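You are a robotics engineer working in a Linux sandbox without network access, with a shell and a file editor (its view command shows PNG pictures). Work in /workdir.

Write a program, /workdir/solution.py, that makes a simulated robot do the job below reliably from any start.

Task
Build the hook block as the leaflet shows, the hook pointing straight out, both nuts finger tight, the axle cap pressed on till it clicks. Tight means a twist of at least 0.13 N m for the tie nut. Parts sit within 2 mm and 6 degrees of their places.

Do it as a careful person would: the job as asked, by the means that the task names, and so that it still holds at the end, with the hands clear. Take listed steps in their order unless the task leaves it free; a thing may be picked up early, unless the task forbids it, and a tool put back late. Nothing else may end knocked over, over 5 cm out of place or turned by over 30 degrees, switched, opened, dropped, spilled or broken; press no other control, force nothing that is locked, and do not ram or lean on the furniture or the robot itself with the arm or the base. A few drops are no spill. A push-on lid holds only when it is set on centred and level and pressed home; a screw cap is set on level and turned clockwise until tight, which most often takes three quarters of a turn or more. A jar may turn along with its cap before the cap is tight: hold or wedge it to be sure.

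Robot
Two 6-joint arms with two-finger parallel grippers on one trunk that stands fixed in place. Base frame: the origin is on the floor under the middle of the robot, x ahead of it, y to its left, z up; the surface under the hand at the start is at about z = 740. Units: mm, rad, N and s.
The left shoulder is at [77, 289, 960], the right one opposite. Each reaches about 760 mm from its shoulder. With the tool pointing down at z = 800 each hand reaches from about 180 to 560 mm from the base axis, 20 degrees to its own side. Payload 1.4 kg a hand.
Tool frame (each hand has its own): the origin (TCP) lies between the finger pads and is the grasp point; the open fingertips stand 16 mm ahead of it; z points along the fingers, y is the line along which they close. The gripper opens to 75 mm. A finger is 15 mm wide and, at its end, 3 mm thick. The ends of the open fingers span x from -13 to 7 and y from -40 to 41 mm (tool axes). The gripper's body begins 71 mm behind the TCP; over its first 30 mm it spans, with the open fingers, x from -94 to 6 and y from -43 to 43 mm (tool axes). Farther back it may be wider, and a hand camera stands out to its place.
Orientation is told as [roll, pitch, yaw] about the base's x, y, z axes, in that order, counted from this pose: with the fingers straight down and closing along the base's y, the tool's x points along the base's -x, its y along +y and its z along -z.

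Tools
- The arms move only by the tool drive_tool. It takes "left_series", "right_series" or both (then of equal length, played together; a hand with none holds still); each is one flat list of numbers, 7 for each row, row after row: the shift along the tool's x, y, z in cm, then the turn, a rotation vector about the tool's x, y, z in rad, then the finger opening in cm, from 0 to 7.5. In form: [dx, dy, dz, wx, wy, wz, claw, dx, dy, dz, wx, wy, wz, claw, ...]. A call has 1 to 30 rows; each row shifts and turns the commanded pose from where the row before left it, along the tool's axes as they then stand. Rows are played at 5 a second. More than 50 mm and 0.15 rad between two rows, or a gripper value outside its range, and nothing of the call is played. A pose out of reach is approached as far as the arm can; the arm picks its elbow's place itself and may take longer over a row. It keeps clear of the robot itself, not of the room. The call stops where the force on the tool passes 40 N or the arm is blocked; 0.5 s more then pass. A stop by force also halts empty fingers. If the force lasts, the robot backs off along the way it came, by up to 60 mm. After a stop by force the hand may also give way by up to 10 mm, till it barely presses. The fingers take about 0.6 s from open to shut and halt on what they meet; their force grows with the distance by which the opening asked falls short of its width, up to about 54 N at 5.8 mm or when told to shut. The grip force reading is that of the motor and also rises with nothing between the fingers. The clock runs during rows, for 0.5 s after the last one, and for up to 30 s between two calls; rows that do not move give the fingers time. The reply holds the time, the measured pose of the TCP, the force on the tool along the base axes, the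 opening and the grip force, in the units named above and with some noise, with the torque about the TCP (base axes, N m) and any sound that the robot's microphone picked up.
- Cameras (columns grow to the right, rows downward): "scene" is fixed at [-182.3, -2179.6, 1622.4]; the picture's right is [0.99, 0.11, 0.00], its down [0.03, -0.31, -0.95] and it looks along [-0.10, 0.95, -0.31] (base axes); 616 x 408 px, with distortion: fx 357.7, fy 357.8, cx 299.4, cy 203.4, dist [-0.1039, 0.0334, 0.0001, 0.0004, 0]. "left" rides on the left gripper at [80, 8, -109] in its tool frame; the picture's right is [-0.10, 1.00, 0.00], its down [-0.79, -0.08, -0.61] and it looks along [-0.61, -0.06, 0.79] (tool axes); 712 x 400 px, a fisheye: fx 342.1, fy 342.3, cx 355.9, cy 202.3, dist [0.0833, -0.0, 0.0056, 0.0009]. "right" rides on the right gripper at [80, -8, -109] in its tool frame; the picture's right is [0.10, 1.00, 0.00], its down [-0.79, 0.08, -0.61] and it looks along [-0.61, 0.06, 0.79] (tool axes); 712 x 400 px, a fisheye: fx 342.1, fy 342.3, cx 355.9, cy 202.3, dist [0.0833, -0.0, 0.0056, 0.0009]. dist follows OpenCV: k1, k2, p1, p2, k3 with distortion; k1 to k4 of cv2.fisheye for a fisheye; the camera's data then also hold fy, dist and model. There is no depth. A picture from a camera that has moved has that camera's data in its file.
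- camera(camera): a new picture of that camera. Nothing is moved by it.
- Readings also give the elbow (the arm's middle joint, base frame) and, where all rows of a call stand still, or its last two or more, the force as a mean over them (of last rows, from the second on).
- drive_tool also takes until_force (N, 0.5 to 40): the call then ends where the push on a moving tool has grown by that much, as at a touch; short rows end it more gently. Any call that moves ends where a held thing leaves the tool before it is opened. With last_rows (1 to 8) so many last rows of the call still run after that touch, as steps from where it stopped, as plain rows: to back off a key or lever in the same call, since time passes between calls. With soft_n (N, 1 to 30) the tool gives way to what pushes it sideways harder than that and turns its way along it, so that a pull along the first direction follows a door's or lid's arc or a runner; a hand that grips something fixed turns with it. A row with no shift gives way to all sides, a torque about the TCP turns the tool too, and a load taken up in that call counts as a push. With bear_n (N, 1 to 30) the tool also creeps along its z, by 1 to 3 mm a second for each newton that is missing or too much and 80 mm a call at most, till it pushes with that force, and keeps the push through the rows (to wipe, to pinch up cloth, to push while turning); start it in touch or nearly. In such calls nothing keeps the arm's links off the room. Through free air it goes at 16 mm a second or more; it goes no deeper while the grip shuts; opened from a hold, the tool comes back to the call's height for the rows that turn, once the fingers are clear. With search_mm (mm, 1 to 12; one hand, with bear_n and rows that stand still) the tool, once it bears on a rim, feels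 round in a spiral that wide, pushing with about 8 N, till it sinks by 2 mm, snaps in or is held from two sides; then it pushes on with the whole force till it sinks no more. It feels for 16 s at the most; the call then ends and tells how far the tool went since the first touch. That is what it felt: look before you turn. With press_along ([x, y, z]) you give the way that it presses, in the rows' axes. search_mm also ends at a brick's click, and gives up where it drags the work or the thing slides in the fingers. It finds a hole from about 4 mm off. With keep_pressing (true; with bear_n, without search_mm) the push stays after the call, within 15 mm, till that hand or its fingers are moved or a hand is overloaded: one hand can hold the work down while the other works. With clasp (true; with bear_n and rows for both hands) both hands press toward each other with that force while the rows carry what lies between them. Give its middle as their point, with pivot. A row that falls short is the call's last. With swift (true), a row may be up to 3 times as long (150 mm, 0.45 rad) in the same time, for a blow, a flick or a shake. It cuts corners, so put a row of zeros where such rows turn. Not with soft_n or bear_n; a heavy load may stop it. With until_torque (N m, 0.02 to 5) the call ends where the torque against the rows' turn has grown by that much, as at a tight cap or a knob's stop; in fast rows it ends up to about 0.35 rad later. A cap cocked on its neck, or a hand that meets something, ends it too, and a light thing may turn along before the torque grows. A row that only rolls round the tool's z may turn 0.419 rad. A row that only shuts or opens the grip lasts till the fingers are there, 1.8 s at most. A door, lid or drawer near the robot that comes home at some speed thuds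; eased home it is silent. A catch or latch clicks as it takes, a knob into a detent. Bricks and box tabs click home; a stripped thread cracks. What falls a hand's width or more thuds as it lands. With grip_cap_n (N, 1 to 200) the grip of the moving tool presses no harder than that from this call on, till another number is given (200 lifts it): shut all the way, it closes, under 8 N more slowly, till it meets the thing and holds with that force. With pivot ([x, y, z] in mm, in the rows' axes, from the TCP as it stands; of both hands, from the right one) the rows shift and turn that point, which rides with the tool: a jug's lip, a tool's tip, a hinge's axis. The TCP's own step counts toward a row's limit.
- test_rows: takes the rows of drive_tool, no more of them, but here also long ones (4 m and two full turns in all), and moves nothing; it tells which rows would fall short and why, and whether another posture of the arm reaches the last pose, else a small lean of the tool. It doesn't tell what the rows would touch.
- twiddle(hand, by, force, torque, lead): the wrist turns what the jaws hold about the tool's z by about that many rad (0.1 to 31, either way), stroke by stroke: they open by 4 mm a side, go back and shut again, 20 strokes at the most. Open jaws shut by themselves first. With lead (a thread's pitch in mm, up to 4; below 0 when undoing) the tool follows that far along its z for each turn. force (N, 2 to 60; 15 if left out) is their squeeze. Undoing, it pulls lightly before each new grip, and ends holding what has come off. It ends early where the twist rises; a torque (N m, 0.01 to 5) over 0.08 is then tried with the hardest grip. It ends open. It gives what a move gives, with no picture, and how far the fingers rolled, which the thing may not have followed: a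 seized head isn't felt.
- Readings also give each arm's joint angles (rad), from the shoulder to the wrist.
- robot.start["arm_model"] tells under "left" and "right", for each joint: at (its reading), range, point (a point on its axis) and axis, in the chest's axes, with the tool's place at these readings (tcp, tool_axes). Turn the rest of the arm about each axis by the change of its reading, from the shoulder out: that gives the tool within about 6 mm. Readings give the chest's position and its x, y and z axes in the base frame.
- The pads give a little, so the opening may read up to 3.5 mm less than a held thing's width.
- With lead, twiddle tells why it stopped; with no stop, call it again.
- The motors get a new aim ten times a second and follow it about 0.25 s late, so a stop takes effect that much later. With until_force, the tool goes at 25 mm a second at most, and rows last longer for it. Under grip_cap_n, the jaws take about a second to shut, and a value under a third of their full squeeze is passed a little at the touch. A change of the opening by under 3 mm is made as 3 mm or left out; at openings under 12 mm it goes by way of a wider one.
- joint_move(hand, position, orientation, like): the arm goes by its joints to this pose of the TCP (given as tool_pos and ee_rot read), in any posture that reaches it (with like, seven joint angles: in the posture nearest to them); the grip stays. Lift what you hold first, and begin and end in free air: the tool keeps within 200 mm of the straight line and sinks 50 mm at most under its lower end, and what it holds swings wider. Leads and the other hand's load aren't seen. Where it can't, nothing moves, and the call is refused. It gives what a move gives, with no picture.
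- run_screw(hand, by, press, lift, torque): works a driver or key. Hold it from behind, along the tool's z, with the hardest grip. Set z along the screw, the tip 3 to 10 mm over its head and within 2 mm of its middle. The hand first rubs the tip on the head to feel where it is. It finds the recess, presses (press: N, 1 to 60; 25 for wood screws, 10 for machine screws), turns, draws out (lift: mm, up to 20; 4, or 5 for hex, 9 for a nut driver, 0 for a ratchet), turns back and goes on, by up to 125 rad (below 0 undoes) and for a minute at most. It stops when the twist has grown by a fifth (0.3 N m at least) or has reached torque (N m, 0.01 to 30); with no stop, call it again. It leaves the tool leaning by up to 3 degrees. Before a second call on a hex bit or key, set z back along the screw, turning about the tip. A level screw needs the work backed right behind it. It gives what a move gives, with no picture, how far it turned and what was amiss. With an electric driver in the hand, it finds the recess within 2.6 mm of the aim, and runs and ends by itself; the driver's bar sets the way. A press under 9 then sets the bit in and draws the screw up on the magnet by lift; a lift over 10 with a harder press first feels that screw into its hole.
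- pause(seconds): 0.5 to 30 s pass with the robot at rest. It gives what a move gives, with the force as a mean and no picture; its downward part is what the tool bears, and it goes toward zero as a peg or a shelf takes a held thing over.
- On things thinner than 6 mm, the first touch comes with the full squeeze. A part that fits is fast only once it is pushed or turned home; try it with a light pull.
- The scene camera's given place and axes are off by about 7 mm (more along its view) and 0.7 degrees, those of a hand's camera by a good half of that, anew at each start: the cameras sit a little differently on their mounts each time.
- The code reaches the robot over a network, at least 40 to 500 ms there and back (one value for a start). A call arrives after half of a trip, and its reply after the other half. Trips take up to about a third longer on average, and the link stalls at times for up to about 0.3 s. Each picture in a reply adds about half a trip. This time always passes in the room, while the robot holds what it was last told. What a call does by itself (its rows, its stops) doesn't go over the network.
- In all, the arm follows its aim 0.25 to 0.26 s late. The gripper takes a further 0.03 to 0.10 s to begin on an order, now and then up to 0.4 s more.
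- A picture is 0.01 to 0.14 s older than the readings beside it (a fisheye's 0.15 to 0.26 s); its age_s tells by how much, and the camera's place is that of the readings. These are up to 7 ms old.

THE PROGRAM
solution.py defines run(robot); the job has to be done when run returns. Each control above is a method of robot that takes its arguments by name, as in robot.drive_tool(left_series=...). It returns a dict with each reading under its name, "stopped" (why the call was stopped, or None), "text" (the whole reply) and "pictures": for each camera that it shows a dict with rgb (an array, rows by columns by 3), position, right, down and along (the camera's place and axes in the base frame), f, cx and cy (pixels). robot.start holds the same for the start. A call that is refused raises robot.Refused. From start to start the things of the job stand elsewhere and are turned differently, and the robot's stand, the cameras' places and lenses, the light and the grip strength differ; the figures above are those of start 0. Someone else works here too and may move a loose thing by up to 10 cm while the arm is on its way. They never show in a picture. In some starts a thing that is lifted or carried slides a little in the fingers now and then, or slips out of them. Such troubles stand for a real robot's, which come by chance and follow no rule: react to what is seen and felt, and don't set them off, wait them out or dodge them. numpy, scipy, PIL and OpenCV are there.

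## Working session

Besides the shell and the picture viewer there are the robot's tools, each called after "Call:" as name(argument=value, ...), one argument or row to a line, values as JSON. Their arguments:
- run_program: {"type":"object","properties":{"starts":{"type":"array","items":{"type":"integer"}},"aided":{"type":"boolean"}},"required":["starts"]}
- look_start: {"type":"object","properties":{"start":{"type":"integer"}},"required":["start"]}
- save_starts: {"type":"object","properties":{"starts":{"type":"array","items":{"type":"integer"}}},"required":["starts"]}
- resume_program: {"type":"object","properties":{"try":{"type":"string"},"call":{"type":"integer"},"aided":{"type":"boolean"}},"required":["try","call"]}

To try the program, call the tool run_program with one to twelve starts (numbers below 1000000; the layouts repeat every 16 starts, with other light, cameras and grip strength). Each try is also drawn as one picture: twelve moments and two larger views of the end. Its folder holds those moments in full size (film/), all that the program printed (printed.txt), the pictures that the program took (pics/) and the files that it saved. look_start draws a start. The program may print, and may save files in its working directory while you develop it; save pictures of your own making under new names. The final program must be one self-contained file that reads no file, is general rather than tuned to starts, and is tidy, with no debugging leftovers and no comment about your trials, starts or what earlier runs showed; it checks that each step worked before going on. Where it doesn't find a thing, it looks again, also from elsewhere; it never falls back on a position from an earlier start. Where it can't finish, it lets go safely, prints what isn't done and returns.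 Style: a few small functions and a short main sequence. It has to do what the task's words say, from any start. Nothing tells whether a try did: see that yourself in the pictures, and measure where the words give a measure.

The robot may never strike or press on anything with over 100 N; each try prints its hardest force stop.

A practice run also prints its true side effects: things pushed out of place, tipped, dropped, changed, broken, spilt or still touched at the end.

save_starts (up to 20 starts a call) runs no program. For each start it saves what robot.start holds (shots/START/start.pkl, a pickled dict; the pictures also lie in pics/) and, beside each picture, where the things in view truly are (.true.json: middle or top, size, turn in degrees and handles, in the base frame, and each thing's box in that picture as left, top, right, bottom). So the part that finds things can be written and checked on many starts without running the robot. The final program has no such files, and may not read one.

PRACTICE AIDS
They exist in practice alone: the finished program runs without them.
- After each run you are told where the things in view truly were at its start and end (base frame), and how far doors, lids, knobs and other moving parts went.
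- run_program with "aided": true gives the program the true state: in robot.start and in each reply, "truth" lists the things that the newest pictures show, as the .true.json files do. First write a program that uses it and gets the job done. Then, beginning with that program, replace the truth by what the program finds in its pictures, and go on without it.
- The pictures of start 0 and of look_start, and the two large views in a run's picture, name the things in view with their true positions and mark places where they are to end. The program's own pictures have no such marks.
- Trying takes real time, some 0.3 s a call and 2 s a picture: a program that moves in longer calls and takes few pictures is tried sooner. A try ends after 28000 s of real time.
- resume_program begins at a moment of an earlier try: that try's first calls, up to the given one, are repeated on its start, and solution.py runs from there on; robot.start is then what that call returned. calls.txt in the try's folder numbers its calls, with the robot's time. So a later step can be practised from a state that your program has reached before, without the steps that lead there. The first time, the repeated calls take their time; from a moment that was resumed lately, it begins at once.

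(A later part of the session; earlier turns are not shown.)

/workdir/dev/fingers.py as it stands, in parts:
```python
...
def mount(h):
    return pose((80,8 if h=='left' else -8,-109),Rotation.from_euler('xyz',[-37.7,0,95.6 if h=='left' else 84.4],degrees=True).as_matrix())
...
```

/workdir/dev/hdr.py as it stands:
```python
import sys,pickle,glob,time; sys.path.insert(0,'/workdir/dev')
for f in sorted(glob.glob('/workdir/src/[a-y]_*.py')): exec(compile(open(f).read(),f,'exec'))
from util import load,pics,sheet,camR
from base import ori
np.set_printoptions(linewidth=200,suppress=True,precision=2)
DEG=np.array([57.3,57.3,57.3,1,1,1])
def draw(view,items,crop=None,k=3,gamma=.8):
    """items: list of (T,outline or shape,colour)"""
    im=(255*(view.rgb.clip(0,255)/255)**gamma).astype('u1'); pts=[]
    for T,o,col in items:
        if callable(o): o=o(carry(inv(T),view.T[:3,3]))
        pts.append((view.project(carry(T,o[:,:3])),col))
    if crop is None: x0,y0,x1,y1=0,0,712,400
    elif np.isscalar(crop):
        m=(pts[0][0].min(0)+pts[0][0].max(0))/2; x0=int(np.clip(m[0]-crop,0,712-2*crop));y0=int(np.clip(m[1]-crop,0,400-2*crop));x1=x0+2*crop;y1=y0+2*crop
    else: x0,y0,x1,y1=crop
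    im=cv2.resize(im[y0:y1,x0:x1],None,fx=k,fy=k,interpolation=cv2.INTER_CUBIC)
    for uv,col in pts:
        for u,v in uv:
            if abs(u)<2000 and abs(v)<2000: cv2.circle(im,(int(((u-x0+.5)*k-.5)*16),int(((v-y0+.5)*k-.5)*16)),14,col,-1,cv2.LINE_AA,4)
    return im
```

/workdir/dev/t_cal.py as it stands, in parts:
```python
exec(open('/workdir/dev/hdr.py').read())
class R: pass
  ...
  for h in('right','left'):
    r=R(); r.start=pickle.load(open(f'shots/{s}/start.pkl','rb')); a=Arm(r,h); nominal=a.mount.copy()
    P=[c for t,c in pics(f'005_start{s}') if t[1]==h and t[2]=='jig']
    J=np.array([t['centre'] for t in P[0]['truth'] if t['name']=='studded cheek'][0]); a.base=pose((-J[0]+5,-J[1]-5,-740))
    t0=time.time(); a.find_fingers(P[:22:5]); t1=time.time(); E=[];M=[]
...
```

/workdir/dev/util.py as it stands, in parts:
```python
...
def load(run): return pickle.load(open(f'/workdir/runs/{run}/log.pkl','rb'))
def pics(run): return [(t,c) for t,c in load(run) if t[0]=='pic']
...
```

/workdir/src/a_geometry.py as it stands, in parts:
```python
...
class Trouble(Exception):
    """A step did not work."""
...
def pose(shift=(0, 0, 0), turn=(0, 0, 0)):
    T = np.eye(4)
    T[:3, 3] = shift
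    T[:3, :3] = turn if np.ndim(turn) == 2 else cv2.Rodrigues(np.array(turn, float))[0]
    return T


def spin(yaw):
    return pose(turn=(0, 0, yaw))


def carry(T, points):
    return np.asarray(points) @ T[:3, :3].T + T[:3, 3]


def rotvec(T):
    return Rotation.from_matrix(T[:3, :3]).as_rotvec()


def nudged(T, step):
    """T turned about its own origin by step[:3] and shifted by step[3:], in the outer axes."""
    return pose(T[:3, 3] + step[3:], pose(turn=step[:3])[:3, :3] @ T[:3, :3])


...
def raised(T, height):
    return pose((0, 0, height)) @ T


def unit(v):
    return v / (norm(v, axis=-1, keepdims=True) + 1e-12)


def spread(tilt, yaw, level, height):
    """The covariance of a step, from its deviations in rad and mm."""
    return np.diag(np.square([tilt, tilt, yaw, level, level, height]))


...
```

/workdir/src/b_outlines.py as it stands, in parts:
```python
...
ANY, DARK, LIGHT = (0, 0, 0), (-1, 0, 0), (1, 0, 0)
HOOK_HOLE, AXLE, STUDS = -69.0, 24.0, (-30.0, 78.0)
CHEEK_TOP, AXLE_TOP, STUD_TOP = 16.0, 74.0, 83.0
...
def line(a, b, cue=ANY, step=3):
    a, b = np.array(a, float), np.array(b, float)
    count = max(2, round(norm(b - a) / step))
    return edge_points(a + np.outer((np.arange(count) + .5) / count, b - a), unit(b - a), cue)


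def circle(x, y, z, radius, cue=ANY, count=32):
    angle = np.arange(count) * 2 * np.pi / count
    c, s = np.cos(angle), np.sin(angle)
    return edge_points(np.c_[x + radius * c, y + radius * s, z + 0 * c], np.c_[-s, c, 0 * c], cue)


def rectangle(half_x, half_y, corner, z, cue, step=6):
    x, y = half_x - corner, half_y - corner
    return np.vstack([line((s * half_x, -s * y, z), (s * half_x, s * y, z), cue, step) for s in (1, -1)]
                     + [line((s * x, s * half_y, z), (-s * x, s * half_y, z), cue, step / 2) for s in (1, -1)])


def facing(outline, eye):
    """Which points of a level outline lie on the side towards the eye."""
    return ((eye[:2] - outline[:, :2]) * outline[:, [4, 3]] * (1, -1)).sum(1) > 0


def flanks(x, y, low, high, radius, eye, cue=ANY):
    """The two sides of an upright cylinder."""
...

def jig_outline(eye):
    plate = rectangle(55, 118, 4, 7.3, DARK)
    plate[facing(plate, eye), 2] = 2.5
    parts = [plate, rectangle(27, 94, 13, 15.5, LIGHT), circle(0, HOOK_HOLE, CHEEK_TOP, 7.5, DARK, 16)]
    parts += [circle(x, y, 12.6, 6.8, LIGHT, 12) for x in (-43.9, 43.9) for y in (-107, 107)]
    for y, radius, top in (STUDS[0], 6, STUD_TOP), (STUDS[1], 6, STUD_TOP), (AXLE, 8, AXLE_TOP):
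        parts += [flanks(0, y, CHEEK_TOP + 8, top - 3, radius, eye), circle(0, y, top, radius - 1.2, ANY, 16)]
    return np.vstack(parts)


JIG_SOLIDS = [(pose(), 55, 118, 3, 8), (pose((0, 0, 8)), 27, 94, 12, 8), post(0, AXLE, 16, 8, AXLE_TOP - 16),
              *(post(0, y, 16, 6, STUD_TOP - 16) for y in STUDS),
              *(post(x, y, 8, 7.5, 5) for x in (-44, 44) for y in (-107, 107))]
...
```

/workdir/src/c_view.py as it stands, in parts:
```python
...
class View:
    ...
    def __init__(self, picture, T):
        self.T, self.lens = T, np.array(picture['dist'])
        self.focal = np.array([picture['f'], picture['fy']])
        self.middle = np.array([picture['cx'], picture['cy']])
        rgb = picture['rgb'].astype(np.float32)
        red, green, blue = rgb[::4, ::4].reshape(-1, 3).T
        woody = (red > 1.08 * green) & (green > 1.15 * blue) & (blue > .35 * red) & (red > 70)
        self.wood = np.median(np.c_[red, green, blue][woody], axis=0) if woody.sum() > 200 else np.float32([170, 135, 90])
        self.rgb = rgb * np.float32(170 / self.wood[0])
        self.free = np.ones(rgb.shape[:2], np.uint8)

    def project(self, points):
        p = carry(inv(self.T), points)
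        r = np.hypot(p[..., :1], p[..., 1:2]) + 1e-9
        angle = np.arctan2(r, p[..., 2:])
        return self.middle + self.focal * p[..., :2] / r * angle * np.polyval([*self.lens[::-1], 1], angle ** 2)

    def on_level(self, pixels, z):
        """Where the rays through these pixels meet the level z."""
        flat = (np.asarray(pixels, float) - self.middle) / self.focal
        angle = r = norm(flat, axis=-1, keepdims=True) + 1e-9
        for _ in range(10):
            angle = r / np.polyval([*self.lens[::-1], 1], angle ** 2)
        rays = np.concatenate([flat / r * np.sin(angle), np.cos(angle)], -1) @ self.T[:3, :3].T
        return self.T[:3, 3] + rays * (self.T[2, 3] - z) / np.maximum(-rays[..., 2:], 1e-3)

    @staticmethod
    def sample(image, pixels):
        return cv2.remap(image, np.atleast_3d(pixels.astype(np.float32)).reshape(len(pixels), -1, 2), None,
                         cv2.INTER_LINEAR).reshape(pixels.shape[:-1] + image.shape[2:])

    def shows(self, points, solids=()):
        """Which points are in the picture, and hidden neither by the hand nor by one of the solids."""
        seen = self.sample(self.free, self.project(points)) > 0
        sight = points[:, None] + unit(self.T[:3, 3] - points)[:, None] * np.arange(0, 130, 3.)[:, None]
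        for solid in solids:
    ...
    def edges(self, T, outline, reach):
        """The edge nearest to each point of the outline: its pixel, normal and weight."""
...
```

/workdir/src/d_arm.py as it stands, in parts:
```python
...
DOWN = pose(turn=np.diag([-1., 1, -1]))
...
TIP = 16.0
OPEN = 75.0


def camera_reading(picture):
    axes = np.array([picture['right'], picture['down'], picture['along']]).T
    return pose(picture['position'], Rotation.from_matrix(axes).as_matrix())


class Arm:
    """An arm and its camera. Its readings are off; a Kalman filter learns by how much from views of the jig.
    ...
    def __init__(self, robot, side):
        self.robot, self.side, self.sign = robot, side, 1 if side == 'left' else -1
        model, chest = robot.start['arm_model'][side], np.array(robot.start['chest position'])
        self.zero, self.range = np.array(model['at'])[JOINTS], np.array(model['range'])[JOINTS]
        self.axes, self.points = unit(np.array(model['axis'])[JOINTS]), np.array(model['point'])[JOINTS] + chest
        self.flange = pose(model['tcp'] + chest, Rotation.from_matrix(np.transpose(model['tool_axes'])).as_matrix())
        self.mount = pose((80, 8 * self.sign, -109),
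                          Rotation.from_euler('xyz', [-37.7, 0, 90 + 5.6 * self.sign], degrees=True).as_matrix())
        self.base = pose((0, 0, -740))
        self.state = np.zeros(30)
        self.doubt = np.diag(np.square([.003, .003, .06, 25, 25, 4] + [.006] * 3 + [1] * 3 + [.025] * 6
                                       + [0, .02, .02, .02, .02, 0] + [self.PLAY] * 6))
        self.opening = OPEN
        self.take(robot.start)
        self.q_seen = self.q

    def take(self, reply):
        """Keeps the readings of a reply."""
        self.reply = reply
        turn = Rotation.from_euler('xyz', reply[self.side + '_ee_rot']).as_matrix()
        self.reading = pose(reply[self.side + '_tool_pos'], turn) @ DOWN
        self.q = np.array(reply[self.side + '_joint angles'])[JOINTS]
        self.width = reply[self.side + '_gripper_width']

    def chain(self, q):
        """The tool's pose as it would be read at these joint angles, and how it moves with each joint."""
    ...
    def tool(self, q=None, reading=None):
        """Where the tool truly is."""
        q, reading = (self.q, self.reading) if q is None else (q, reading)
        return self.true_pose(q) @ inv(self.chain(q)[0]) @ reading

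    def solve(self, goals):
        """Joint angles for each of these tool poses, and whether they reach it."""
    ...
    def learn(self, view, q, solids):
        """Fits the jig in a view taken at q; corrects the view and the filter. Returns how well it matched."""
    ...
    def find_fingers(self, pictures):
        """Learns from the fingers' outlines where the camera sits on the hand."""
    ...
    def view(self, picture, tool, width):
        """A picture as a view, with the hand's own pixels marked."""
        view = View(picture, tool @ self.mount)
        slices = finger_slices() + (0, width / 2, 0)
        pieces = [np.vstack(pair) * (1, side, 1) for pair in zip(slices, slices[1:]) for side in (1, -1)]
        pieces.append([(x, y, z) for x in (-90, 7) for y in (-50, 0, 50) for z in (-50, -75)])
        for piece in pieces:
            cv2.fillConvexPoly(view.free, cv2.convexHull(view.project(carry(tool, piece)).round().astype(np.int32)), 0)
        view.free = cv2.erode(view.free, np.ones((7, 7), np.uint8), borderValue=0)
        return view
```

View /workdir/tmp/a.png

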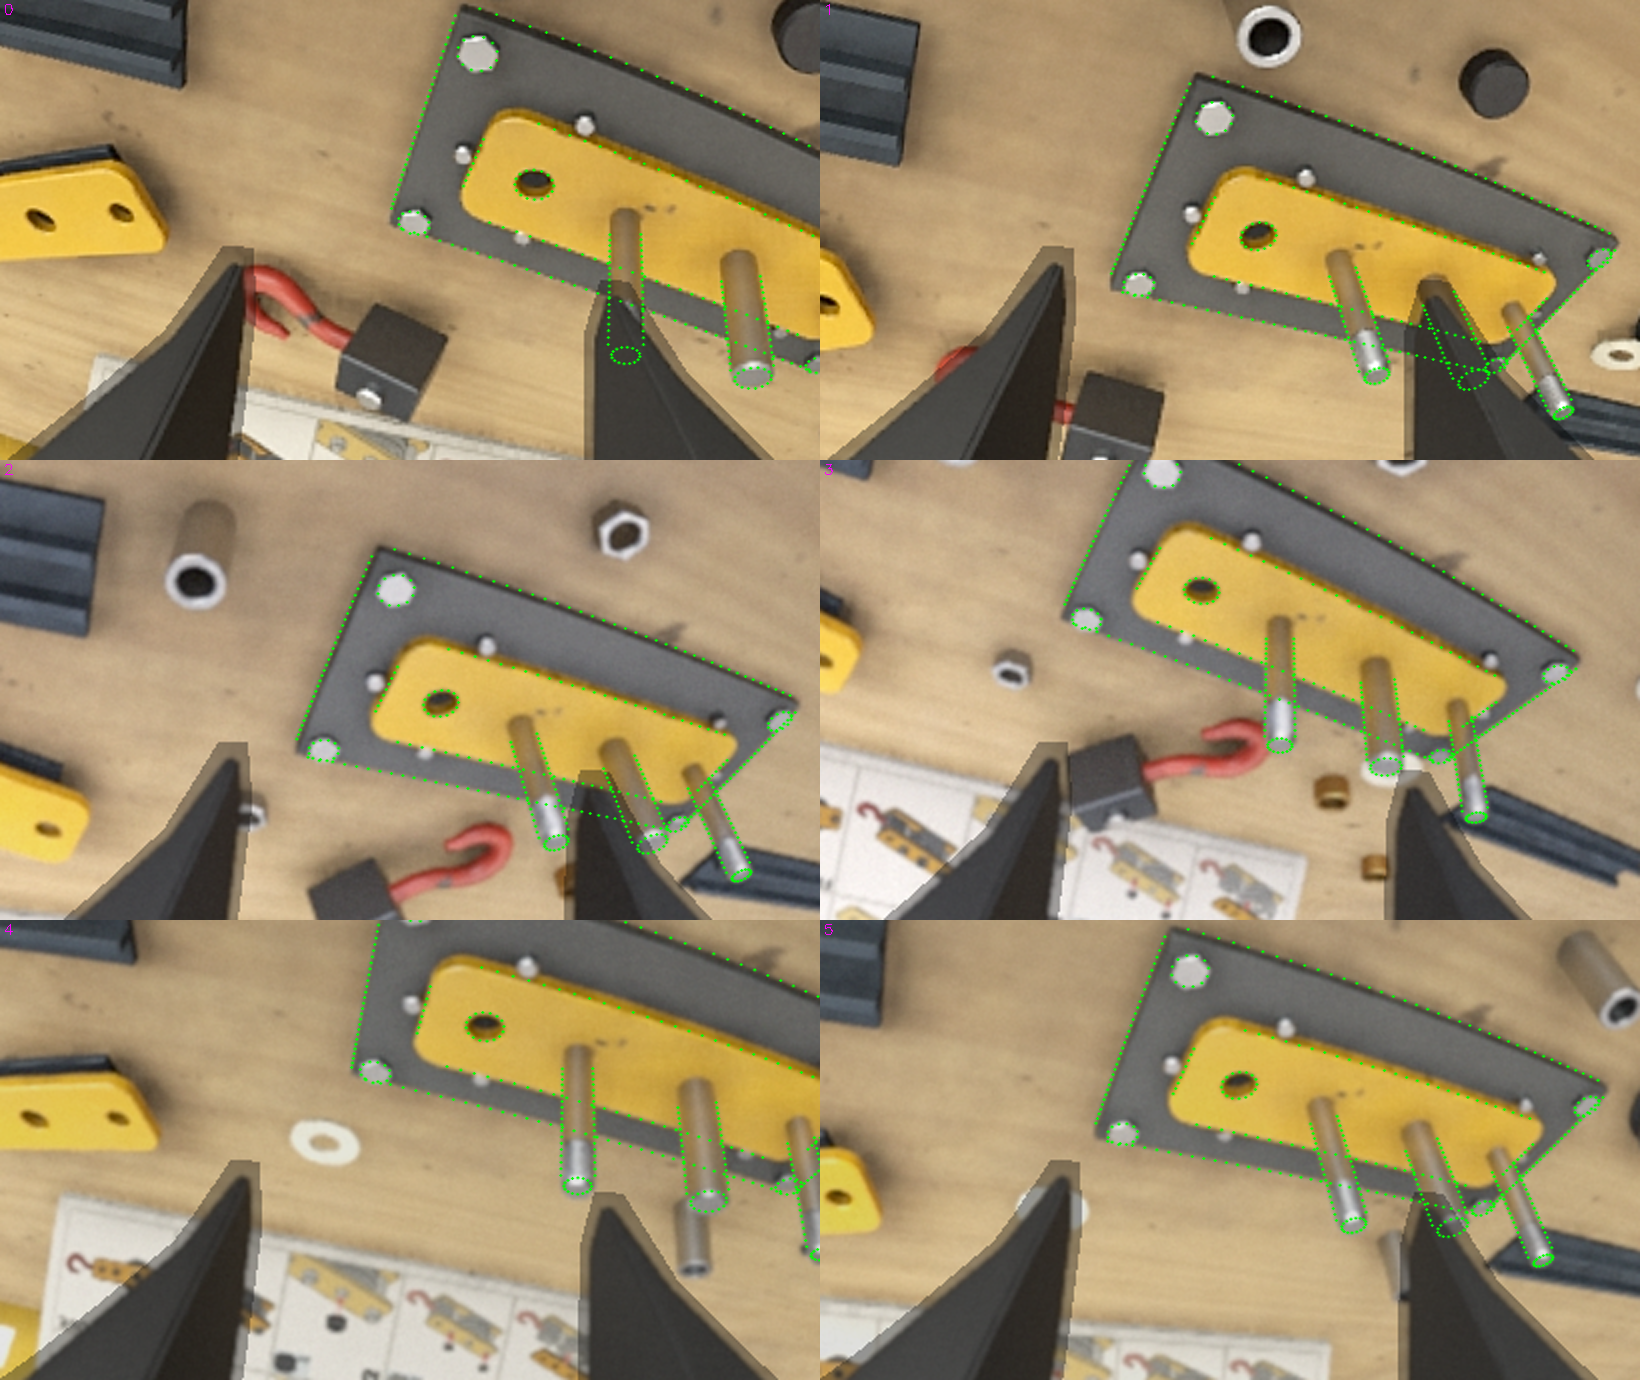

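```bash
cd /workdir; cat > dev/t_bundle.py <<'EOF'
exec(open('/workdir/dev/hdr.py').read())
class R: pass
V=[]
for s in (0,6,13):
  for h in('right','left'):
    r=R(); r.start=pickle.load(open(f'shots/{s}/start.pkl','rb')); a=Arm(r,h); nominal=a.mount.copy()
    P=[c for t,c in pics(f'005_start{s}') if t[1]==h and t[2]=='jig']
    J=np.array([t['centre'] for t in P[0]['truth'] if t['name']=='studded cheek'][0]); a.base=pose((-J[0]-(25 if (s,h)==(13,'right') else 0),-J[1],-740))
    a.find_fingers(P[:22:5])
    for i,c in list(enumerate(P))*2:
        a.take(c['rep']); a.reading=camera_reading(c)@inv(nominal)
        v=a.view(c,a.tool(),75); m=a.learn(v,a.q,JIG_SOLIDS); c['v']=v; c['m']=m
    V+=[c['v'] for c in P if c['m']>.5]
print(len(V))
G=dict(px=55,py=118,pzf=7.3,pzn=2.5,pox=0,poy=0,cx=27,cy=94,czf=15.5,czn=15.5,hy=-69,hr=7.5,hz=16,bx=43.9,by=107,bz=12.6,br=6.8,s0=-30,s1=78,ay=24,sr=6,ar=8,st=83,at=74,str=4.8,atr=6.8)
def outline(g,eye,base=None):
    def rect(hx,hy,c,z,cue,nx,ny):
        return np.vstack([line((s*hx,-s*(hy-c),z),(s*hx,s*(hy-c),z),cue,2*(hy-c)/ny) for s in(1,-1)]+[line((s*(hx-c),s*hy,z),(-s*(hx-c),s*hy,z),cue,2*(hx-c)/nx) for s in(1,-1)])
    plate=rect(g['px'],g['py'],4,g['pzf'],DARK,30,38); plate[facing(plate,eye),2]=g['pzn']; plate[:,:2]+=g['pox'],g['poy']
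    ch=rect(g['cx'],g['cy'],13,g['czf'],LIGHT,9,27); ch[facing(ch,eye),2]=g['czn']
    parts=[plate,ch,circle(0,g['hy'],g['hz'],g['hr'],DARK,16),np.vstack([circle(x*g['bx']+g['pox'],y*g['by']+g['poy'],g['bz'],g['br'],LIGHT,12) for x in(-1,1) for y in(-1,1)])]
    for y,r,top,rt in (g['s0'],g['sr'],g['st'],g['str']),(g['s1'],g['sr'],g['st'],g['str']),(g['ay'],g['ar'],g['at'],g['atr']):
        parts+=[flanks(0,y,24,70,r,eye),circle(0,y,top,rt,ANY,16)]
    return np.vstack(parts),np.concatenate([[i]*len(p) for i,p in enumerate(parts)])
free=[k for k in G if k not in('czf','ay','cy')]
for reach in(3,2,1.5,1.5,1.5):
    H=np.eye(len(free))*1e-2;b=np.zeros(len(free));S={}
    for v in V:
        eye=v.T[:3,3].copy(); sh=lambda e:outline(G,e)[0]
        T,m,_=v.fit(sh,np.eye(4),spread(.1,.1,50,50),JIG_SOLIDS,reaches=(reach,)); v.T=inv(T)@v.T
        o,grp=outline(G,eye); ok=v.shows(o[:,:3],JIG_SOLIDS); found,inw,w=v.edges(np.eye(4),o[ok],reach)
        res=lambda X:((v.project(X)-found)*inw).sum(1)
        r=res(o[ok,:3]); 
        for gi in set(grp[ok]): S.setdefault(gi,[]).append(np.c_[r,w][grp[ok]==gi])
        w=w/(1+(3*r/reach)**2)
        try: A=np.array([(res(outline({**G,k:G[k]+1e-3},eye)[0][ok,:3])-r)/1e-3 for k in free]).T
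        except IndexError: continue
        C=np.array([(res(carry(nudged(np.eye(4),d),o[ok,:3]))-r)/1e-5 for d in np.eye(6)*1e-5]).T
        Ci=inv(C.T@(C*w[:,None])+1e-6*np.eye(6)); AC=A.T@(C*w[:,None]); H+=A.T@(A*w[:,None])-AC@Ci@AC.T; b+=A.T@(w*r)-AC@Ci@(C.T@(w*r))
    for k,d in zip(free,-1.5*np.linalg.solve(H,b)): G[k]+=d
    print({k:round(float(x),2) for k,x in G.items()})
print({int(k):(np.median(abs(np.vstack(x)[:,0])).round(2).item(),np.vstack(x)[:,1].mean().round(2).item()) for k,x in S.items()})
EOF
time python3 dev/t_bundle.py
```

```text
126
{'px': 55.18, 'py': 117.99, 'pzf': 6.64, 'pzn': 0.79, 'pox': 0.2, 'poy': 0.07, 'cx': 27.12, 'cy': 94.0, 'czf': 15.5, 'czn': 14.61, 'hy': -69.14, 'hr': 6.94, 'hz': 15.14, 'bx': 44.06, 'by': 107.07, 'bz': 11.67, 'br': 6.72, 's0': -29.93, 's1': 78.08, 'ay': 24.0, 'sr': 5.84, 'ar': 7.87, 'st': 83.05, 'at': 73.83, 'str': 4.79, 'atr': 6.78}
{'px': 55.16, 'py': 118.02, 'pzf': 6.8, 'pzn': 1.29, 'pox': 0.19, 'poy': 0.07, 'cx': 27.1, 'cy': 94.0, 'czf': 15.5, 'czn': 14.87, 'hy': -69.11, 'hr': 7.05, 'hz': 15.36, 'bx': 44.03, 'by': 107.04, 'bz': 11.9, 'br': 6.72, 's0': -29.95, 's1': 78.04, 'ay': 24.0, 'sr': 5.89, 'ar': 7.89, 'st': 83.2, 'at': 74.28, 'str': 4.74, 'atr': 6.56}
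{'px': 55.18, 'py': 118.03, 'pzf': 6.74, 'pzn': 1.19, 'pox': 0.19, 'poy': 0.07, 'cx': 27.1, 'cy': 94.0, 'czf': 15.5, 'czn': 14.79, 'hy': -69.13, 'hr': 7.04, 'hz': 15.31, 'bx': 44.03, 'by': 107.06, 'bz': 11.86, 'br': 6.72, 's0': -29.97, 's1': 78.04, 'ay': 24.0, 'sr': 5.89, 'ar': 7.89, 'st': 83.18, 'at': 74.29, 'str': 4.73, 'atr': 6.48}
{'px': 55.18, 'py': 118.03, 'pzf': 6.74, 'pzn': 1.21, 'pox': 0.19, 'poy': 0.07, 'cx': 27.1, 'cy': 94.0, 'czf': 15.5, 'czn': 14.8, 'hy': -69.12, 'hr': 7.04, 'hz': 15.32, 'bx': 44.03, 'by': 107.06, 'bz': 11.86, 'br': 6.72, 's0': -29.97, 's1': 78.03, 'ay': 24.0, 'sr': 5.89, 'ar': 7.89, 'st': 83.19, 'at': 74.3, 'str': 4.73, 'atr': 6.47}
{'px': 55.18, 'py': 118.03, 'pzf': 6.74, 'pzn': 1.21, 'pox': 0.19, 'poy': 0.07, 'cx': 27.1, 'cy': 94.0, 'czf': 15.5, 'czn': 14.8, 'hy': -69.12, 'hr': 7.04, 'hz': 15.32, 'bx': 44.03, 'by': 107.06, 'bz': 11.86, 'br': 6.72, 's0': -29.97, 's1': 78.03, 'ay': 24.0, 'sr': 5.89, 'ar': 7.89, 'st': 83.19, 'at': 74.3, 'str': 4.73, 'atr': 6.47}
{0: (0.11, 0.99), 1: (0.2, 1.0), 2: (0.21, 1.0), 3: (0.45, 0.83), 4: (0.22, 0.94), 5: (0.23, 0.91), 6: (0.2, 0.91), 7: (0.25, 0.92), 8: (0.21, 0.94), 9: (0.3, 0.9)}
real	0m35.882s
user	0m35.918s
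sys	0m0.505s
```

```bash
cd /workdir; python3 - <<'EOF'
s=open('src/b_outlines.py').read()
a=s.index('def jig_outline'); b=s.index('JIG_SOLIDS')
s=s[:a]+'''def slab(half_x, half_y, corner, z, near_z, cue, eye):
    """The edges of a plate. Those towards the eye show a little lower than the others."""
    outline = rectangle(half_x, half_y, corner, z, cue)
    outline[facing(outline, eye), 2] = near_z
    return outline


def jig_outline(eye):
    parts = [slab(55.15, 118, 4, 6.8, 1.3, DARK, eye), slab(27.1, 94, 13, 15.5, 14.8, LIGHT, eye),
             circle(0, HOOK_HOLE, 15.4, 7.05, DARK, 16)]
    parts += [circle(x, y, 11.9, 6.7, LIGHT, 12) for x in (-44, 44) for y in (-107, 107)]
    for y, radius, top in (STUDS[0], 5.9, STUD_TOP), (STUDS[1], 5.9, STUD_TOP), (AXLE, 7.9, AXLE_TOP):
        parts += [flanks(0, y, CHEEK_TOP + 8, top - 3, radius, eye), circle(0, y, top + .2, radius - 1.25, ANY, 16)]
    return np.vstack(parts)


'''+s[b:]
open('src/b_outlines.py','w').write(s)
EOF
cat >> src/d_arm.py <<'EOF'
    def drive(self, goals, pace=32, rest=2, **options):
        """Drives through these poses, given as they would be read. Returns why it stopped early, if it did."""
        rows, at = [], self.reading
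        for goal in goals:
            shift, turn = (inv(at) @ goal)[:3, 3], rotvec(inv(at) @ goal)
            count = int(max(norm(shift), norm(turn) * 280) / pace) + 1
            rows += [[*(shift @ pose(turn=turn * k / count)[:3, :3] / count / 10), *(turn / count)] for k in range(count)]
            at = goal
        rows += [[0] * 6] * rest
        for first in range(0, len(rows), 30):
            series = [float(value) for row in rows[first:first + 30] for value in (*row, self.opening / 10)]
            self.take(self.robot.drive_tool(**{self.side + '_series': series}, **options))
            if self.reply['stopped']:
                break
        return self.reply['stopped']

    def as_read(self, T):
        q, reached = self.solve(T)
        if not reached:
            raise Trouble('a pose is out of reach')
        return self.chain(q)[0]

    def settle(self, goal, within):
        for _ in range(3):
            if norm(gap(self.reading, goal) * (150, 150, 150, 1, 1, 1)) < within or self.drive([goal]):
                break

    def go(self, T, within=.8, pace=32):
        """Goes straight to a true pose."""
        goal = self.as_read(T)
        if not self.drive([goal], pace):
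            self.settle(goal, within)

    def shift(self, by, pace=8, **options):
        """Shifts the tool from where it was last sent."""
        return self.drive([self.as_read(pose(by) @ self.tool())], pace, **options)

    def jaws(self, opening, force=None):
        self.opening = opening
        self.drive([], rest=7 if force else 3, **({'grip_cap_n': force} if force else {}))

    def aloft(self, T):
        """Joint angles at the travelling height over T, drawn in towards the shoulder as far as need be."""
        inward = unit((carry(self.base, self.points[0]) - T[:3, 3]) * (1, 1, 0))
        high = raised(T, max(0, TRAVEL_HEIGHT - T[2, 3]))
        q, reached = self.solve([pose(inward * far) @ high for far in range(0, 120, 10)])
        return q[reached.argmax()]

    def travel(self, T, within=1.2):
        """Goes to a true pose by way of the travelling height."""
        goal, first, last = self.as_read(T), self.aloft(self.tool()), self.aloft(T)
        way = self.chain(np.linspace(first, last, int(abs(last - first).max() / .3) + 2))[0]
        way[:, 2, 3] = np.linspace(way[0, 2, 3], way[-1, 2, 3], len(way))
        if self.drive([*way, goal]):
            raise Trouble('the arm was stopped on its way')
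        self.settle(goal, within)

    def snap(self):
        """A picture, with the readings that belong to it."""
        return self.robot.camera(camera=self.side)['pictures'][self.side], self.q, self.reading

    def look(self):
        return self.view(self.snap()[0], self.tool(), self.width)

    def park(self):
        self.travel(self.base @ pose((220, 470 * self.sign, 960)) @ DOWN, within=20)


EOF
python3 - <<'EOF'
s=open('/workdir/src/d_arm.py').read()
s=s.replace("        return view\n\n\n    def drive","        return view\n\n    def drive").replace("OPEN = 75.0\n","OPEN = 75.0\nTRAVEL_HEIGHT = 155.0\n")
open('/workdir/src/d_arm.py','w').write(s)
s=open('/workdir/src/c_view.py').read()
s=s.replace("""        self.free = np.ones(rgb.shape[:2], np.uint8)
""","""        self.tint = cv2.GaussianBlur(rgb / self.wood, (0, 0), .8)
        self.free = np.ones(rgb.shape[:2], np.uint8)
""")
s=s.replace('''    @staticmethod
    def sample''','''    def patches(self, colour, z, least, closing=3):
        """The outlines of the picture's patches of a colour, laid on the level z, if at least so many mm2 large."""
        mask = cv2.morphologyEx(colour(*self.tint.transpose(2, 0, 1)) * self.free, cv2.MORPH_CLOSE,
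                                np.ones((closing, closing), np.uint8))
        contours = cv2.findContours(mask, cv2.RETR_EXTERNAL, cv2.CHAIN_APPROX_NONE)[0]
        laid = [self.on_level(contour[:, 0], z)[:, :2].astype(np.float32) for contour in contours if len(contour) > 12]
        return [patch for patch in laid if cv2.contourArea(patch) > least and abs(patch).max() < 1200]

    @staticmethod
    def sample''')
open('/workdir/src/c_view.py','w').write(s)
EOF
cat > src/e_survey.py <<'EOF'
# ---------------------------------------------------------------- the jig and the arms' calibration

def yellow(red, green, blue):
    return (blue < .68 * green) & (green > .8) & (red < 1.35 * green)


def hand_pose(x, y, z, yaw=0., tilt=0.):
    """A tool pose. With no yaw the fingers close along y; a tilt points them ahead."""
    return pose((x, y, z)) @ spin(yaw) @ pose(turn=(0, -tilt, 0)) @ DOWN


def long_axis(patch):
    """The middle, heading, length and width of the box round a patch."""
    middle, sides, angle = cv2.minAreaRect(patch)
    return middle, np.radians(angle) - (sides[0] > sides[1]) * np.pi / 2, max(sides), min(sides)


def spot_jig(view):
    """The jig's most likely pose in a view that is not yet calibrated, and how well it matches."""
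    best = np.eye(4), 0.
    for patch in view.patches(yellow, CHEEK_TOP, 3000, closing=13):
        middle, heading, length, width = long_axis(patch)
        for flip in (0, np.pi) if 150 < length < 230 and width < 90 else ():
            fit = view.fit(jig_outline, pose((*middle, 0)) @ spin(heading + flip), spread(.06, .06, 15, 12),
                           JIG_SOLIDS[:0], 16, reaches=(10, 8, 6, 4, 3, 2, 1.5))
            best = max(best, fit[:2], key=lambda fit: fit[1])
    return best


def calibrate(arm):
    """Looks over the arm's side of the table, finds the jig and calibrates the arm on it. Returns the views."""
    shots = []
    for x, y, tilt in (220, 420, 0), (230, 110, 0), (350, -20, 0), (490, 60, .25), (500, 370, .25), (360, 400, 0):
        arm.travel(arm.base @ hand_pose(x, y * arm.sign, 955, 0, tilt), within=20)
        shots.append(arm.snap())
    arm.find_fingers([picture for picture, _, _ in shots])
    spots = [spot_jig(arm.view(picture, arm.tool(q, reading), OPEN)) for picture, q, reading in shots]
    order = np.argsort([-match for _, match in spots])
    jig, match = spots[order[0]]
    if match < .5:
        raise Trouble('the jig was not found')
    arm.base = inv(pose(jig[:3, 3] * (1, 1, 0)) @ spin(rotvec(jig)[2])) @ arm.base
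    for picture, q, reading in (shots[k] for k in order):
        arm.learn(arm.view(picture, arm.tool(q, reading), OPEN), q, JIG_SOLIDS)
    for yaw, tilt in (-1.3, 0), (0, .35), (1.3, 0):
        stands = [hand_pose(x, y, 170, rotvec(arm.base)[2] + yaw, tilt) @ pose((25 + 100 * tilt, 0, 0))
                  for x in (0, -50, -100, -150) for y in (0, 70 * arm.sign)]
        arm.travel(stands[arm.solve(stands)[1].argmax()], within=20)
        arm.learn(arm.look(), arm.q, JIG_SOLIDS)
    return [arm.view(picture, arm.tool(q, reading), OPEN) for picture, q, reading in shots]


EOF
cat > dev/devlib.py <<'EOF'
# ---- dev only
import pickle, os, time, traceback, base64
np.set_printoptions(linewidth=200,suppress=True,precision=2)
DEG=np.array([57.3,57.3,57.3,1,1,1])
LOG=[]
class Spy:
    def __init__(s,robot): s.r=robot; s.start=robot.start; s.Refused=robot.Refused; s.n=0; s.truth=robot.start.get('truth'); s.npic=0
    def __getattr__(s,name):
        f=getattr(s.r,name)
        def call(**kw):
            rep=f(**kw); s.n+=1
            if 'truth' in rep: s.truth=rep['truth']
            if name=='camera': s.npic+=1
            LOG.append(('call',s.n,name,kw,{k:v for k,v in rep.items() if k!='pictures'}))
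            return rep
        return call
_view=Arm.view
def _v(self,picture,tool,width):
    v=_view(self,picture,tool,width); v.picture=picture; v.side=self.side; v.tool=tool; v.width=width; v.n=self.robot.n; v.truth=self.robot.truth; v.mount=self.mount; v.T0=v.T.copy(); v.tag=''
    VIEWS.append(v); return v
VIEWS=[]; Arm.view=_v
def dump():
    out=[]
    for v in VIEWS:
        p=dict(v.picture); p['rgb']=cv2.imencode('.png',p['rgb'])[1]
        out.append(dict(picture=p,T=v.T,T0=v.T0,side=v.side,tool=v.tool,width=v.width,n=v.n,truth=v.truth,tag=v.tag,mount=v.mount))
    pickle.dump((LOG,out),open('log.pkl','wb'))
def arm_state(a): return {k:v for k,v in a.__dict__.items() if k not in('robot','reply')}
def true_of(robot,name,J):
    return [np.array(t['centre'])-J for t in robot.truth if t['name']==name]
EOF
cat > dev/x1.py <<'EOF'
def run(robot):
    robot=Spy(robot)
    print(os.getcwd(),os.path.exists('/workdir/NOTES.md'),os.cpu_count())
    try:
        T0=robot.start['truth']; J=np.array([t['centre'] for t in T0 if t['name']=='studded cheek'][0]); J[2]=740
        arms=[Arm(robot,'left'),Arm(robot,'right')]
        for a in arms: a.park()
        for a in arms:
            t=time.process_time()
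            for v in calibrate(a): v.tag='survey'
            print(a.side,time.process_time()-t,nudged(a.base,a.state[:6])[:3,3],a.state[:3]*57,a.state[6:12]*DEG,a.state[12:18]*57); a.park()
        pickle.dump([arm_state(a) for a in arms],open('arms.pkl','wb')); print('calls',robot.n)
    except Exception: traceback.print_exc()
    dump()
EOF
cat > dev/mk.sh <<'EOF'
#!/bin/sh
cd /workdir; cat src/[a-y]_*.py dev/devlib.py "$@" > solution.py; python3 -m py_compile solution.py
EOF
chmod +x dev/mk.sh; dev/mk.sh dev/x1.py; python3 dev/t_cal.py 0
```

```text
0 right mount [ 0.08  0.06 -0.04 -5.3  -2.12  3.74] t 0.5 0.05 match [0.81 0.81 0.81 0.84 0.87] innov rms [0.17 0.11 0.11 0.87 1.1  0.59]
     base [-0.08 -0.44  0.32  7.04  2.83 -1.38] flange [-0.07 -0.08  0.01  0.28 -0.   -0.5 ] off [-0.01 -0.05  0.68  0.57  0.55  0.14] sag [-0.2  -0.29 -1.34 -0.35]
0 left mount [-0.42  0.02  0.2   2.68 -0.97 -3.23] t 0.4 0.05 match [0.8  0.82 0.84 0.85 0.88] innov rms [0.17 0.09 0.1  1.06 1.29 0.96]
     base [ 0.19 -0.45 -0.17 -2.41  5.44 -1.2 ] flange [ 0.14 -0.23  0.05  0.39 -0.03 -0.08] off [ 0.25  0.25  0.11 -0.83  2.61 -0.83] sag [-0.15 -0.41 -0.41 -0.68]
6 right mount [-0.08  0.11  0.02  3.81 -0.64  2.15] t 0.4 0.05 match [0.75 0.75 0.75 0.82 0.87] innov rms [0.22 0.13 0.12 1.1  1.85 0.74]
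     base [-0.19 -0.37  0.3   2.36  1.71 -3.14] flange [ 0.02 -0.17  0.04 -0.11  0.07 -1.05] off [-0.12 -0.94  0.74 -0.15  0.43  0.72] sag [-0.73 -0.41 -2.28 -1.47]
6 left mount [ 0.06  0.04 -0.03  2.44 -3.27 -3.43] t 0.4 0.05 match [0.73 0.74 0.74 0.78 0.85] innov rms [0.35 0.25 0.24 1.55 3.02 2.19]
     base [ 0.31 -0.6   0.07  7.47 14.39 -5.48] flange [ 0.21 -0.25 -0.02  0.61 -0.42 -1.32] off [-0.61  0.72 -0.43  0.84 -2.08  0.73] sag [-0.3  -0.47 -3.11 -2.35]
13 right mount [ 0.12 -0.02 -0.06 -3.88 -2.28 -1.28] t 0.4 0.05 match [0.11 0.16 0.24 0.78 0.83] innov rms [0.1  0.16 0.12 1.6  1.23 0.57]
     base [ -0.08  -0.19  -0.37 -29.5    2.27  -2.38] flange [-0.04 -0.27  0.1   0.7  -0.22 -1.12] off [ 0.3  -1.16 -0.5  -6.31  0.1   1.52] sag [-1.29 -0.17 -1.32 -0.59]
13 left mount [ 0.13  0.09 -0.1  -1.55 -0.42  0.46] t 0.4 0.04 match [0.69 0.7  0.72 0.81 0.83] innov rms [0.21 0.15 0.12 1.35 1.41 1.49]
     base [ 0.14 -0.48 -0.8   6.01  4.95 -3.47] flange [ 0.03 -0.11 -0.01  0.36  0.55 -0.11] off [-0.1   0.01  0.19  1.75  2.67 -0.74] sag [-0.27 -0.51 -1.08 -0.54]
```

Call:
run_program(
  starts=[0],
  aided=true,
)

```text
start 0: the program ran to its end; ended at 15 s after 6 calls; force stops 0; side effects: none; picture: runs/006_start0/film.png
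truly, at the start (base frame, mm): sheave washer middle [367.0, 284.0, 741.0], turned -46.0 degrees; sheave bush middle [322.0, 18.0, 748.0], turned -3.0 degrees; rope sheave middle [382.0, 99.0, 748.0], turned -84.0 degrees; sheave washer middle [284.0, 250.0, 757.0], turned -105.0 degrees; sheave bush middle [534.0, 301.0, 748.0], turned 163.0 degrees; rope sheave middle [266.0, 238.0, 748.0], turned 80.0 degrees; sheave washer middle [428.0, 65.0, 750.0], turned -133.0 degrees; spacer tube middle [233.0, 24.0, 761.0], turned -116.0 degrees; spacer tube middle [325.0, -241.0, 761.0], turned -165.0 degrees; crosshead with hook middle [547.0, -262.0, 759.0], turned -85.0 degrees; drilled cheek middle [531.0, -440.0, 760.0], turned -64.0 degrees; tie nut middle [289.0, -305.0, 746.0], turned 132.0 degrees; tie nut middle [356.0, -558.0, 746.0], turned -174.0 degrees; axle cap middle [319.0, -137.0, 746.0], turned -132.0 degrees; studded cheek middle [415.0, -129.0, 786.0], turned -90.0 degrees; long washer rest middle [500.0, 140.0, 748.0], turned -90.0 degrees
truly, at the end (base frame, mm): sheave washer middle [367.0, 284.0, 741.0], turned -46.0 degrees; sheave bush middle [322.0, 18.0, 748.0], turned -3.0 degrees; rope sheave middle [382.0, 99.0, 748.0], turned -84.0 degrees; sheave washer middle [284.0, 250.0, 757.0], turned -105.0 degrees; sheave bush middle [534.0, 301.0, 748.0], turned 163.0 degrees; rope sheave middle [266.0, 238.0, 748.0], turned 80.0 degrees; sheave washer middle [428.0, 65.0, 750.0], turned -133.0 degrees; spacer tube middle [233.0, 24.0, 761.0], turned -116.0 degrees; spacer tube middle [325.0, -241.0, 761.0], turned -165.0 degrees; crosshead with hook middle [547.0, -262.0, 759.0], turned -85.0 degrees; drilled cheek middle [531.0, -440.0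, 760.0], turned -64.0 degrees; tie nut middle [289.0, -305.0, 746.0], turned 132.0 degrees; tie nut middle [356.0, -558.0, 746.0], turned -174.0 degrees; axle cap middle [319.0, -137.0, 746.0], turned -132.0 degrees; hook rest middle [400.0, -390.0, 748.0], turned -90.0 degrees; long washer rest middle [500.0, 140.0, 748.0], turned -90.0 degrees
/workdir/runs/006_start0 True 2
Traceback (most recent call last):
  File "solution.py", line 562, in run
    for v in calibrate(a): v.tag='survey'
             ~~~~~~~~~^^^
  File "solution.py", line 504, in calibrate
    arm.travel(arm.base @ hand_pose(x, y * arm.sign, 955, 0, tilt), within=20)
    ~~~~~~~~~~^^^^^^^^^^^^^^^^^^^^^^^^^^^^^^^^^^^^^^^^^^^^^^^^^^^^^^^^^^^^^^^^
  File "solution.py", line 453, in travel
    goal, first, last = self.as_read(T), self.aloft(self.tool()), self.aloft(T)
                        ~~~~~~~~~~~~^^^
  File "solution.py", line 422, in as_read
    raise Trouble('a pose is out of reach')
<run_path>.Trouble: a pose is out of reach
```

```bash
cd /workdir; python3 - <<'EOF'
s=open('/workdir/src/d_arm.py').read()
a=s.index("    def aloft"); b=s.index("    def travel")
s=s[:a]+'''    def drawn_in(self, T):
        """A pose drawn in towards the shoulder as far as the arm needs, and the joint angles for it."""
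        inward = unit((carry(self.base, self.points[0]) - T[:3, 3]) * (1, 1, 0))
        poses = [pose(inward * far) @ T for far in range(0, 160, 10)]
        q, reached = self.solve(poses)
        return poses[reached.argmax()], q[reached.argmax()]

'''+s[b:]
s=s.replace("        goal, first, last = self.as_read(T), self.aloft(self.tool()), self.aloft(T)\n","        goal = self.as_read(T)\n        first, last = (self.drawn_in(raised(end, max(0, TRAVEL_HEIGHT - end[2, 3])))[1] for end in (self.tool(), T))\n")
s=s.replace("[.003, .003, .06, 25, 25, 4]","[.008, .008, .06, 25, 25, 5]")
open('/workdir/src/d_arm.py','w').write(s)
s=open('/workdir/src/e_survey.py').read()
s=s.replace("arm.travel(arm.base @ hand_pose(x, y * arm.sign, 955, 0, tilt), within=20)","arm.travel(arm.drawn_in(arm.base @ hand_pose(x, y * arm.sign, 950, 0, tilt))[0], within=20)")
a=s.index("        stands = ["); b=s.index("        arm.learn(arm.look()")
s=s[:a]+'''        stand = hand_pose(0, 0, 170, rotvec(arm.base)[2] + yaw, tilt) @ pose((25 + 100 * tilt, 0, 0))
        arm.travel(arm.drawn_in(stand)[0], within=20)
'''+s[b:]
s=s.replace("JIG_SOLIDS[:0], 16,","search=16,")
open('/workdir/src/e_survey.py','w').write(s)
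EOF
cat >> dev/hdr.py <<'EOF'
def getlog(run):
    LOG,VS=pickle.load(open(f'/workdir/runs/{run}/log.pkl','rb')); out=[]
    for d in VS:
        p=dict(d['picture']); p['rgb']=cv2.imdecode(p['rgb'],1)
        class A: mount=d['mount']
        v=Arm.view(A,p,d['T']@inv(d['mount']),d['width']); v.__dict__.update({k:d[k] for k in d if k not in('picture','T')}); v.picture=p; out.append(v)
    return LOG,out
EOF
dev/mk.sh dev/x1.py
```

```text
(no output)
```

Call:
run_program(
  starts=[0],
  aided=true,
)

```text
start 0: the program ran to its end; ended at 40 s after 18 calls; force stops 0; side effects: none; picture: runs/007_start0/film.png
truly, at the start (base frame, mm): sheave washer middle [367.0, 284.0, 741.0], turned -46.0 degrees; sheave bush middle [322.0, 18.0, 748.0], turned -3.0 degrees; rope sheave middle [382.0, 99.0, 748.0], turned -84.0 degrees; sheave washer middle [284.0, 250.0, 757.0], turned -105.0 degrees; sheave bush middle [534.0, 301.0, 748.0], turned 163.0 degrees; rope sheave middle [266.0, 238.0, 748.0], turned 80.0 degrees; sheave washer middle [428.0, 65.0, 750.0], turned -133.0 degrees; spacer tube middle [233.0, 24.0, 761.0], turned -116.0 degrees; spacer tube middle [325.0, -241.0, 761.0], turned -165.0 degrees; crosshead with hook middle [547.0, -262.0, 759.0], turned -85.0 degrees; drilled cheek middle [531.0, -440.0, 760.0], turned -64.0 degrees; tie nut middle [289.0, -305.0, 746.0], turned 132.0 degrees; tie nut middle [356.0, -558.0, 746.0], turned -174.0 degrees; axle cap middle [319.0, -137.0, 746.0], turned -132.0 degrees; studded cheek middle [415.0, -129.0, 786.0], turned -90.0 degrees; long washer rest middle [500.0, 140.0, 748.0], turned -90.0 degrees
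truly, at the end (base frame, mm): sheave washer middle [367.0, 284.0, 741.0], turned -46.0 degrees; sheave bush middle [322.0, 18.0, 748.0], turned -3.0 degrees; rope sheave middle [382.0, 99.0, 748.0], turned -84.0 degrees; sheave washer middle [284.0, 250.0, 757.0], turned -105.0 degrees; sheave bush middle [534.0, 301.0, 748.0], turned 163.0 degrees; rope sheave middle [266.0, 238.0, 748.0], turned 80.0 degrees; sheave washer middle [428.0, 65.0, 750.0], turned -133.0 degrees; spacer tube middle [233.0, 24.0, 761.0], turned -116.0 degrees; spacer tube middle [325.0, -241.0, 761.0], turned -165.0 degrees; crosshead with hook middle [547.0, -262.0, 759.0], turned -85.0 degrees; drilled cheek middle [531.0, -440.0, 760.0], turned -64.0 degrees; tie nut middle [289.0, -305.0, 746.0], turned 132.0 degrees; tie nut middle [356.0, -558.0, 746.0], turned -174.0 degrees; axle cap middle [319.0, -137.0, 746.0], turned -132.0 degrees; studded cheek middle [415.0, -129.0, 786.0], turned -90.0 degrees; hook rest middle [400.0, -390.0, 748.0], turned -90.0 degrees
/workdir/runs/007_start0 True 2
Traceback (most recent call last):
  File "solution.py", line 562, in run
    for v in calibrate(a): v.tag='survey'
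             ~~~~~~~~~^^^
  File "solution.py", line 518, in calibrate
    arm.travel(arm.drawn_in(stand)[0], within=20)
    ~~~~~~~~~~^^^^^^^^^^^^^^^^^^^^^^^^^^^^^^^^^^^
  File "solution.py", line 453, in travel
    goal = self.as_read(T)
  File "solution.py", line 422, in as_read
    raise Trouble('a pose is out of reach')
<run_path>.Trouble: a pose is out of reach
```

```bash
cd /workdir; python3 - <<'EOF'
s=open('/workdir/src/d_arm.py').read()
s=s.replace('''    def drawn_in(self, T):
        """A pose drawn in towards the shoulder as far as the arm needs, and the joint angles for it."""
        inward = unit((carry(self.base, self.points[0]) - T[:3, 3]) * (1, 1, 0))
        poses = [pose(inward * far) @ T for far in range(0, 160, 10)]
''','''    def heading(self, place):
        """The direction from the shoulder to a place."""
        x, y = place[:2] - carry(self.base, self.points[0])[:2]
        return np.arctan2(y, x)

    def drawn_in(self, T):
        """A pose drawn in towards the shoulder as far as the arm needs, and the joint angles for it."""
        outward = spin(self.heading(T[:3, 3]))[:3, 0]
        poses = [pose(-far * outward) @ T for far in range(0, 160, 10)]
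''')
open('/workdir/src/d_arm.py','w').write(s)
s=open('/workdir/src/e_survey.py').read()
s=s.replace("rotvec(arm.base)[2] + yaw, tilt)","arm.heading(np.zeros(2)) + yaw, tilt)").replace("(-1.3, 0), (0, .35), (1.3, 0)","(-1.4, 0), (0, .35), (1.4, 0)")
open('/workdir/src/e_survey.py','w').write(s)
EOF
cat > dev/x1.py <<'EOF'
def st(a,tag):
    r=a.reply; h=a.side
    print(tag,'tip',carry(a.tool(),(0,0,16)),'F',r[h+'_ft_force'],'w',a.width,'g',r[h+'_finger_force'],r['stopped'],'t',r['time'])
def run(robot):
    robot=Spy(robot)
    try:
        T0=robot.start['truth']; J=np.array([t['centre'] for t in T0 if t['name']=='studded cheek'][0]); J[2]=740
        arms=[Arm(robot,'left'),Arm(robot,'right')]; L,R=arms
        for a in arms: a.park()
        for a in arms[::-1]:
            t=time.process_time()
            for v in calibrate(a): v.tag='survey'
            print(a.side,time.process_time()-t,nudged(a.base,a.state[:6])[:3,3],a.state[:3]*57,a.state[6:12]*DEG,a.state[12:18]*57)
            for name,p,z in {'left':[('washer',(367,284),3),('bush',(322,18),16),('sheave',(382,99),16),('spacer',(233,24),42),('washer',(428,65),16)],'right':[('cap',(319,-137),13),('nut',(289,-305),12),('spacer',(325,-241),42),('hook',(547,-262),50),('cheek',(531,-440),50)]}[a.side]:
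                p=np.array(p)-J[:2]
                for yaw,tilt in (0,0.25),(1.3,0):
                    a.travel(a.drawn_in(hand_pose(*p,max(z+60,80),a.heading(p)+yaw*a.sign,tilt))[0]); a.look().tag=name
            a.park()
        pickle.dump([arm_state(a) for a in arms],open('arms.pkl','wb')); print('calls',robot.n)
        a=L; p=np.array((367,284))-J[:2]; a.jaws(52); a.travel(hand_pose(*p,60)); a.go(hand_pose(*p,16+5)); st(a,'above')
        for f,pace in (3,3),(6,2),(10,4):
            a.shift((0,0,-14),pace,until_force=f); st(a,f'touch{f}'); print(a.reply['text'][:300]); a.drive([]); st(a,'rest'); a.go(hand_pose(*p,16+5)); st(a,'above')
        for k in range(10): a.shift((0,0,-1.5)); st(a,'step')
        a.look().tag='touch'; a.go(hand_pose(*p,60))
        p=np.array((382,99))-J[:2]; yaw=a.heading(p); a.travel(hand_pose(*p,60,yaw)); a.go(hand_pose(*p,16+21,yaw)); st(a,'above'); a.look().tag='sheave'
        a.shift((0,0,-16),3,until_force=6); st(a,'touch'); a.look().tag='sheave'
        a.jaws(0,30); st(a,'grip'); a.look().tag='sheave'; a.shift((0,0,30)); st(a,'lift'); a.look().tag='sheave'; print(true_of(robot,'rope sheave',J))
    except Exception: traceback.print_exc()
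    dump()
EOF
dev/mk.sh dev/x1.py
```

```text
(no output)
```

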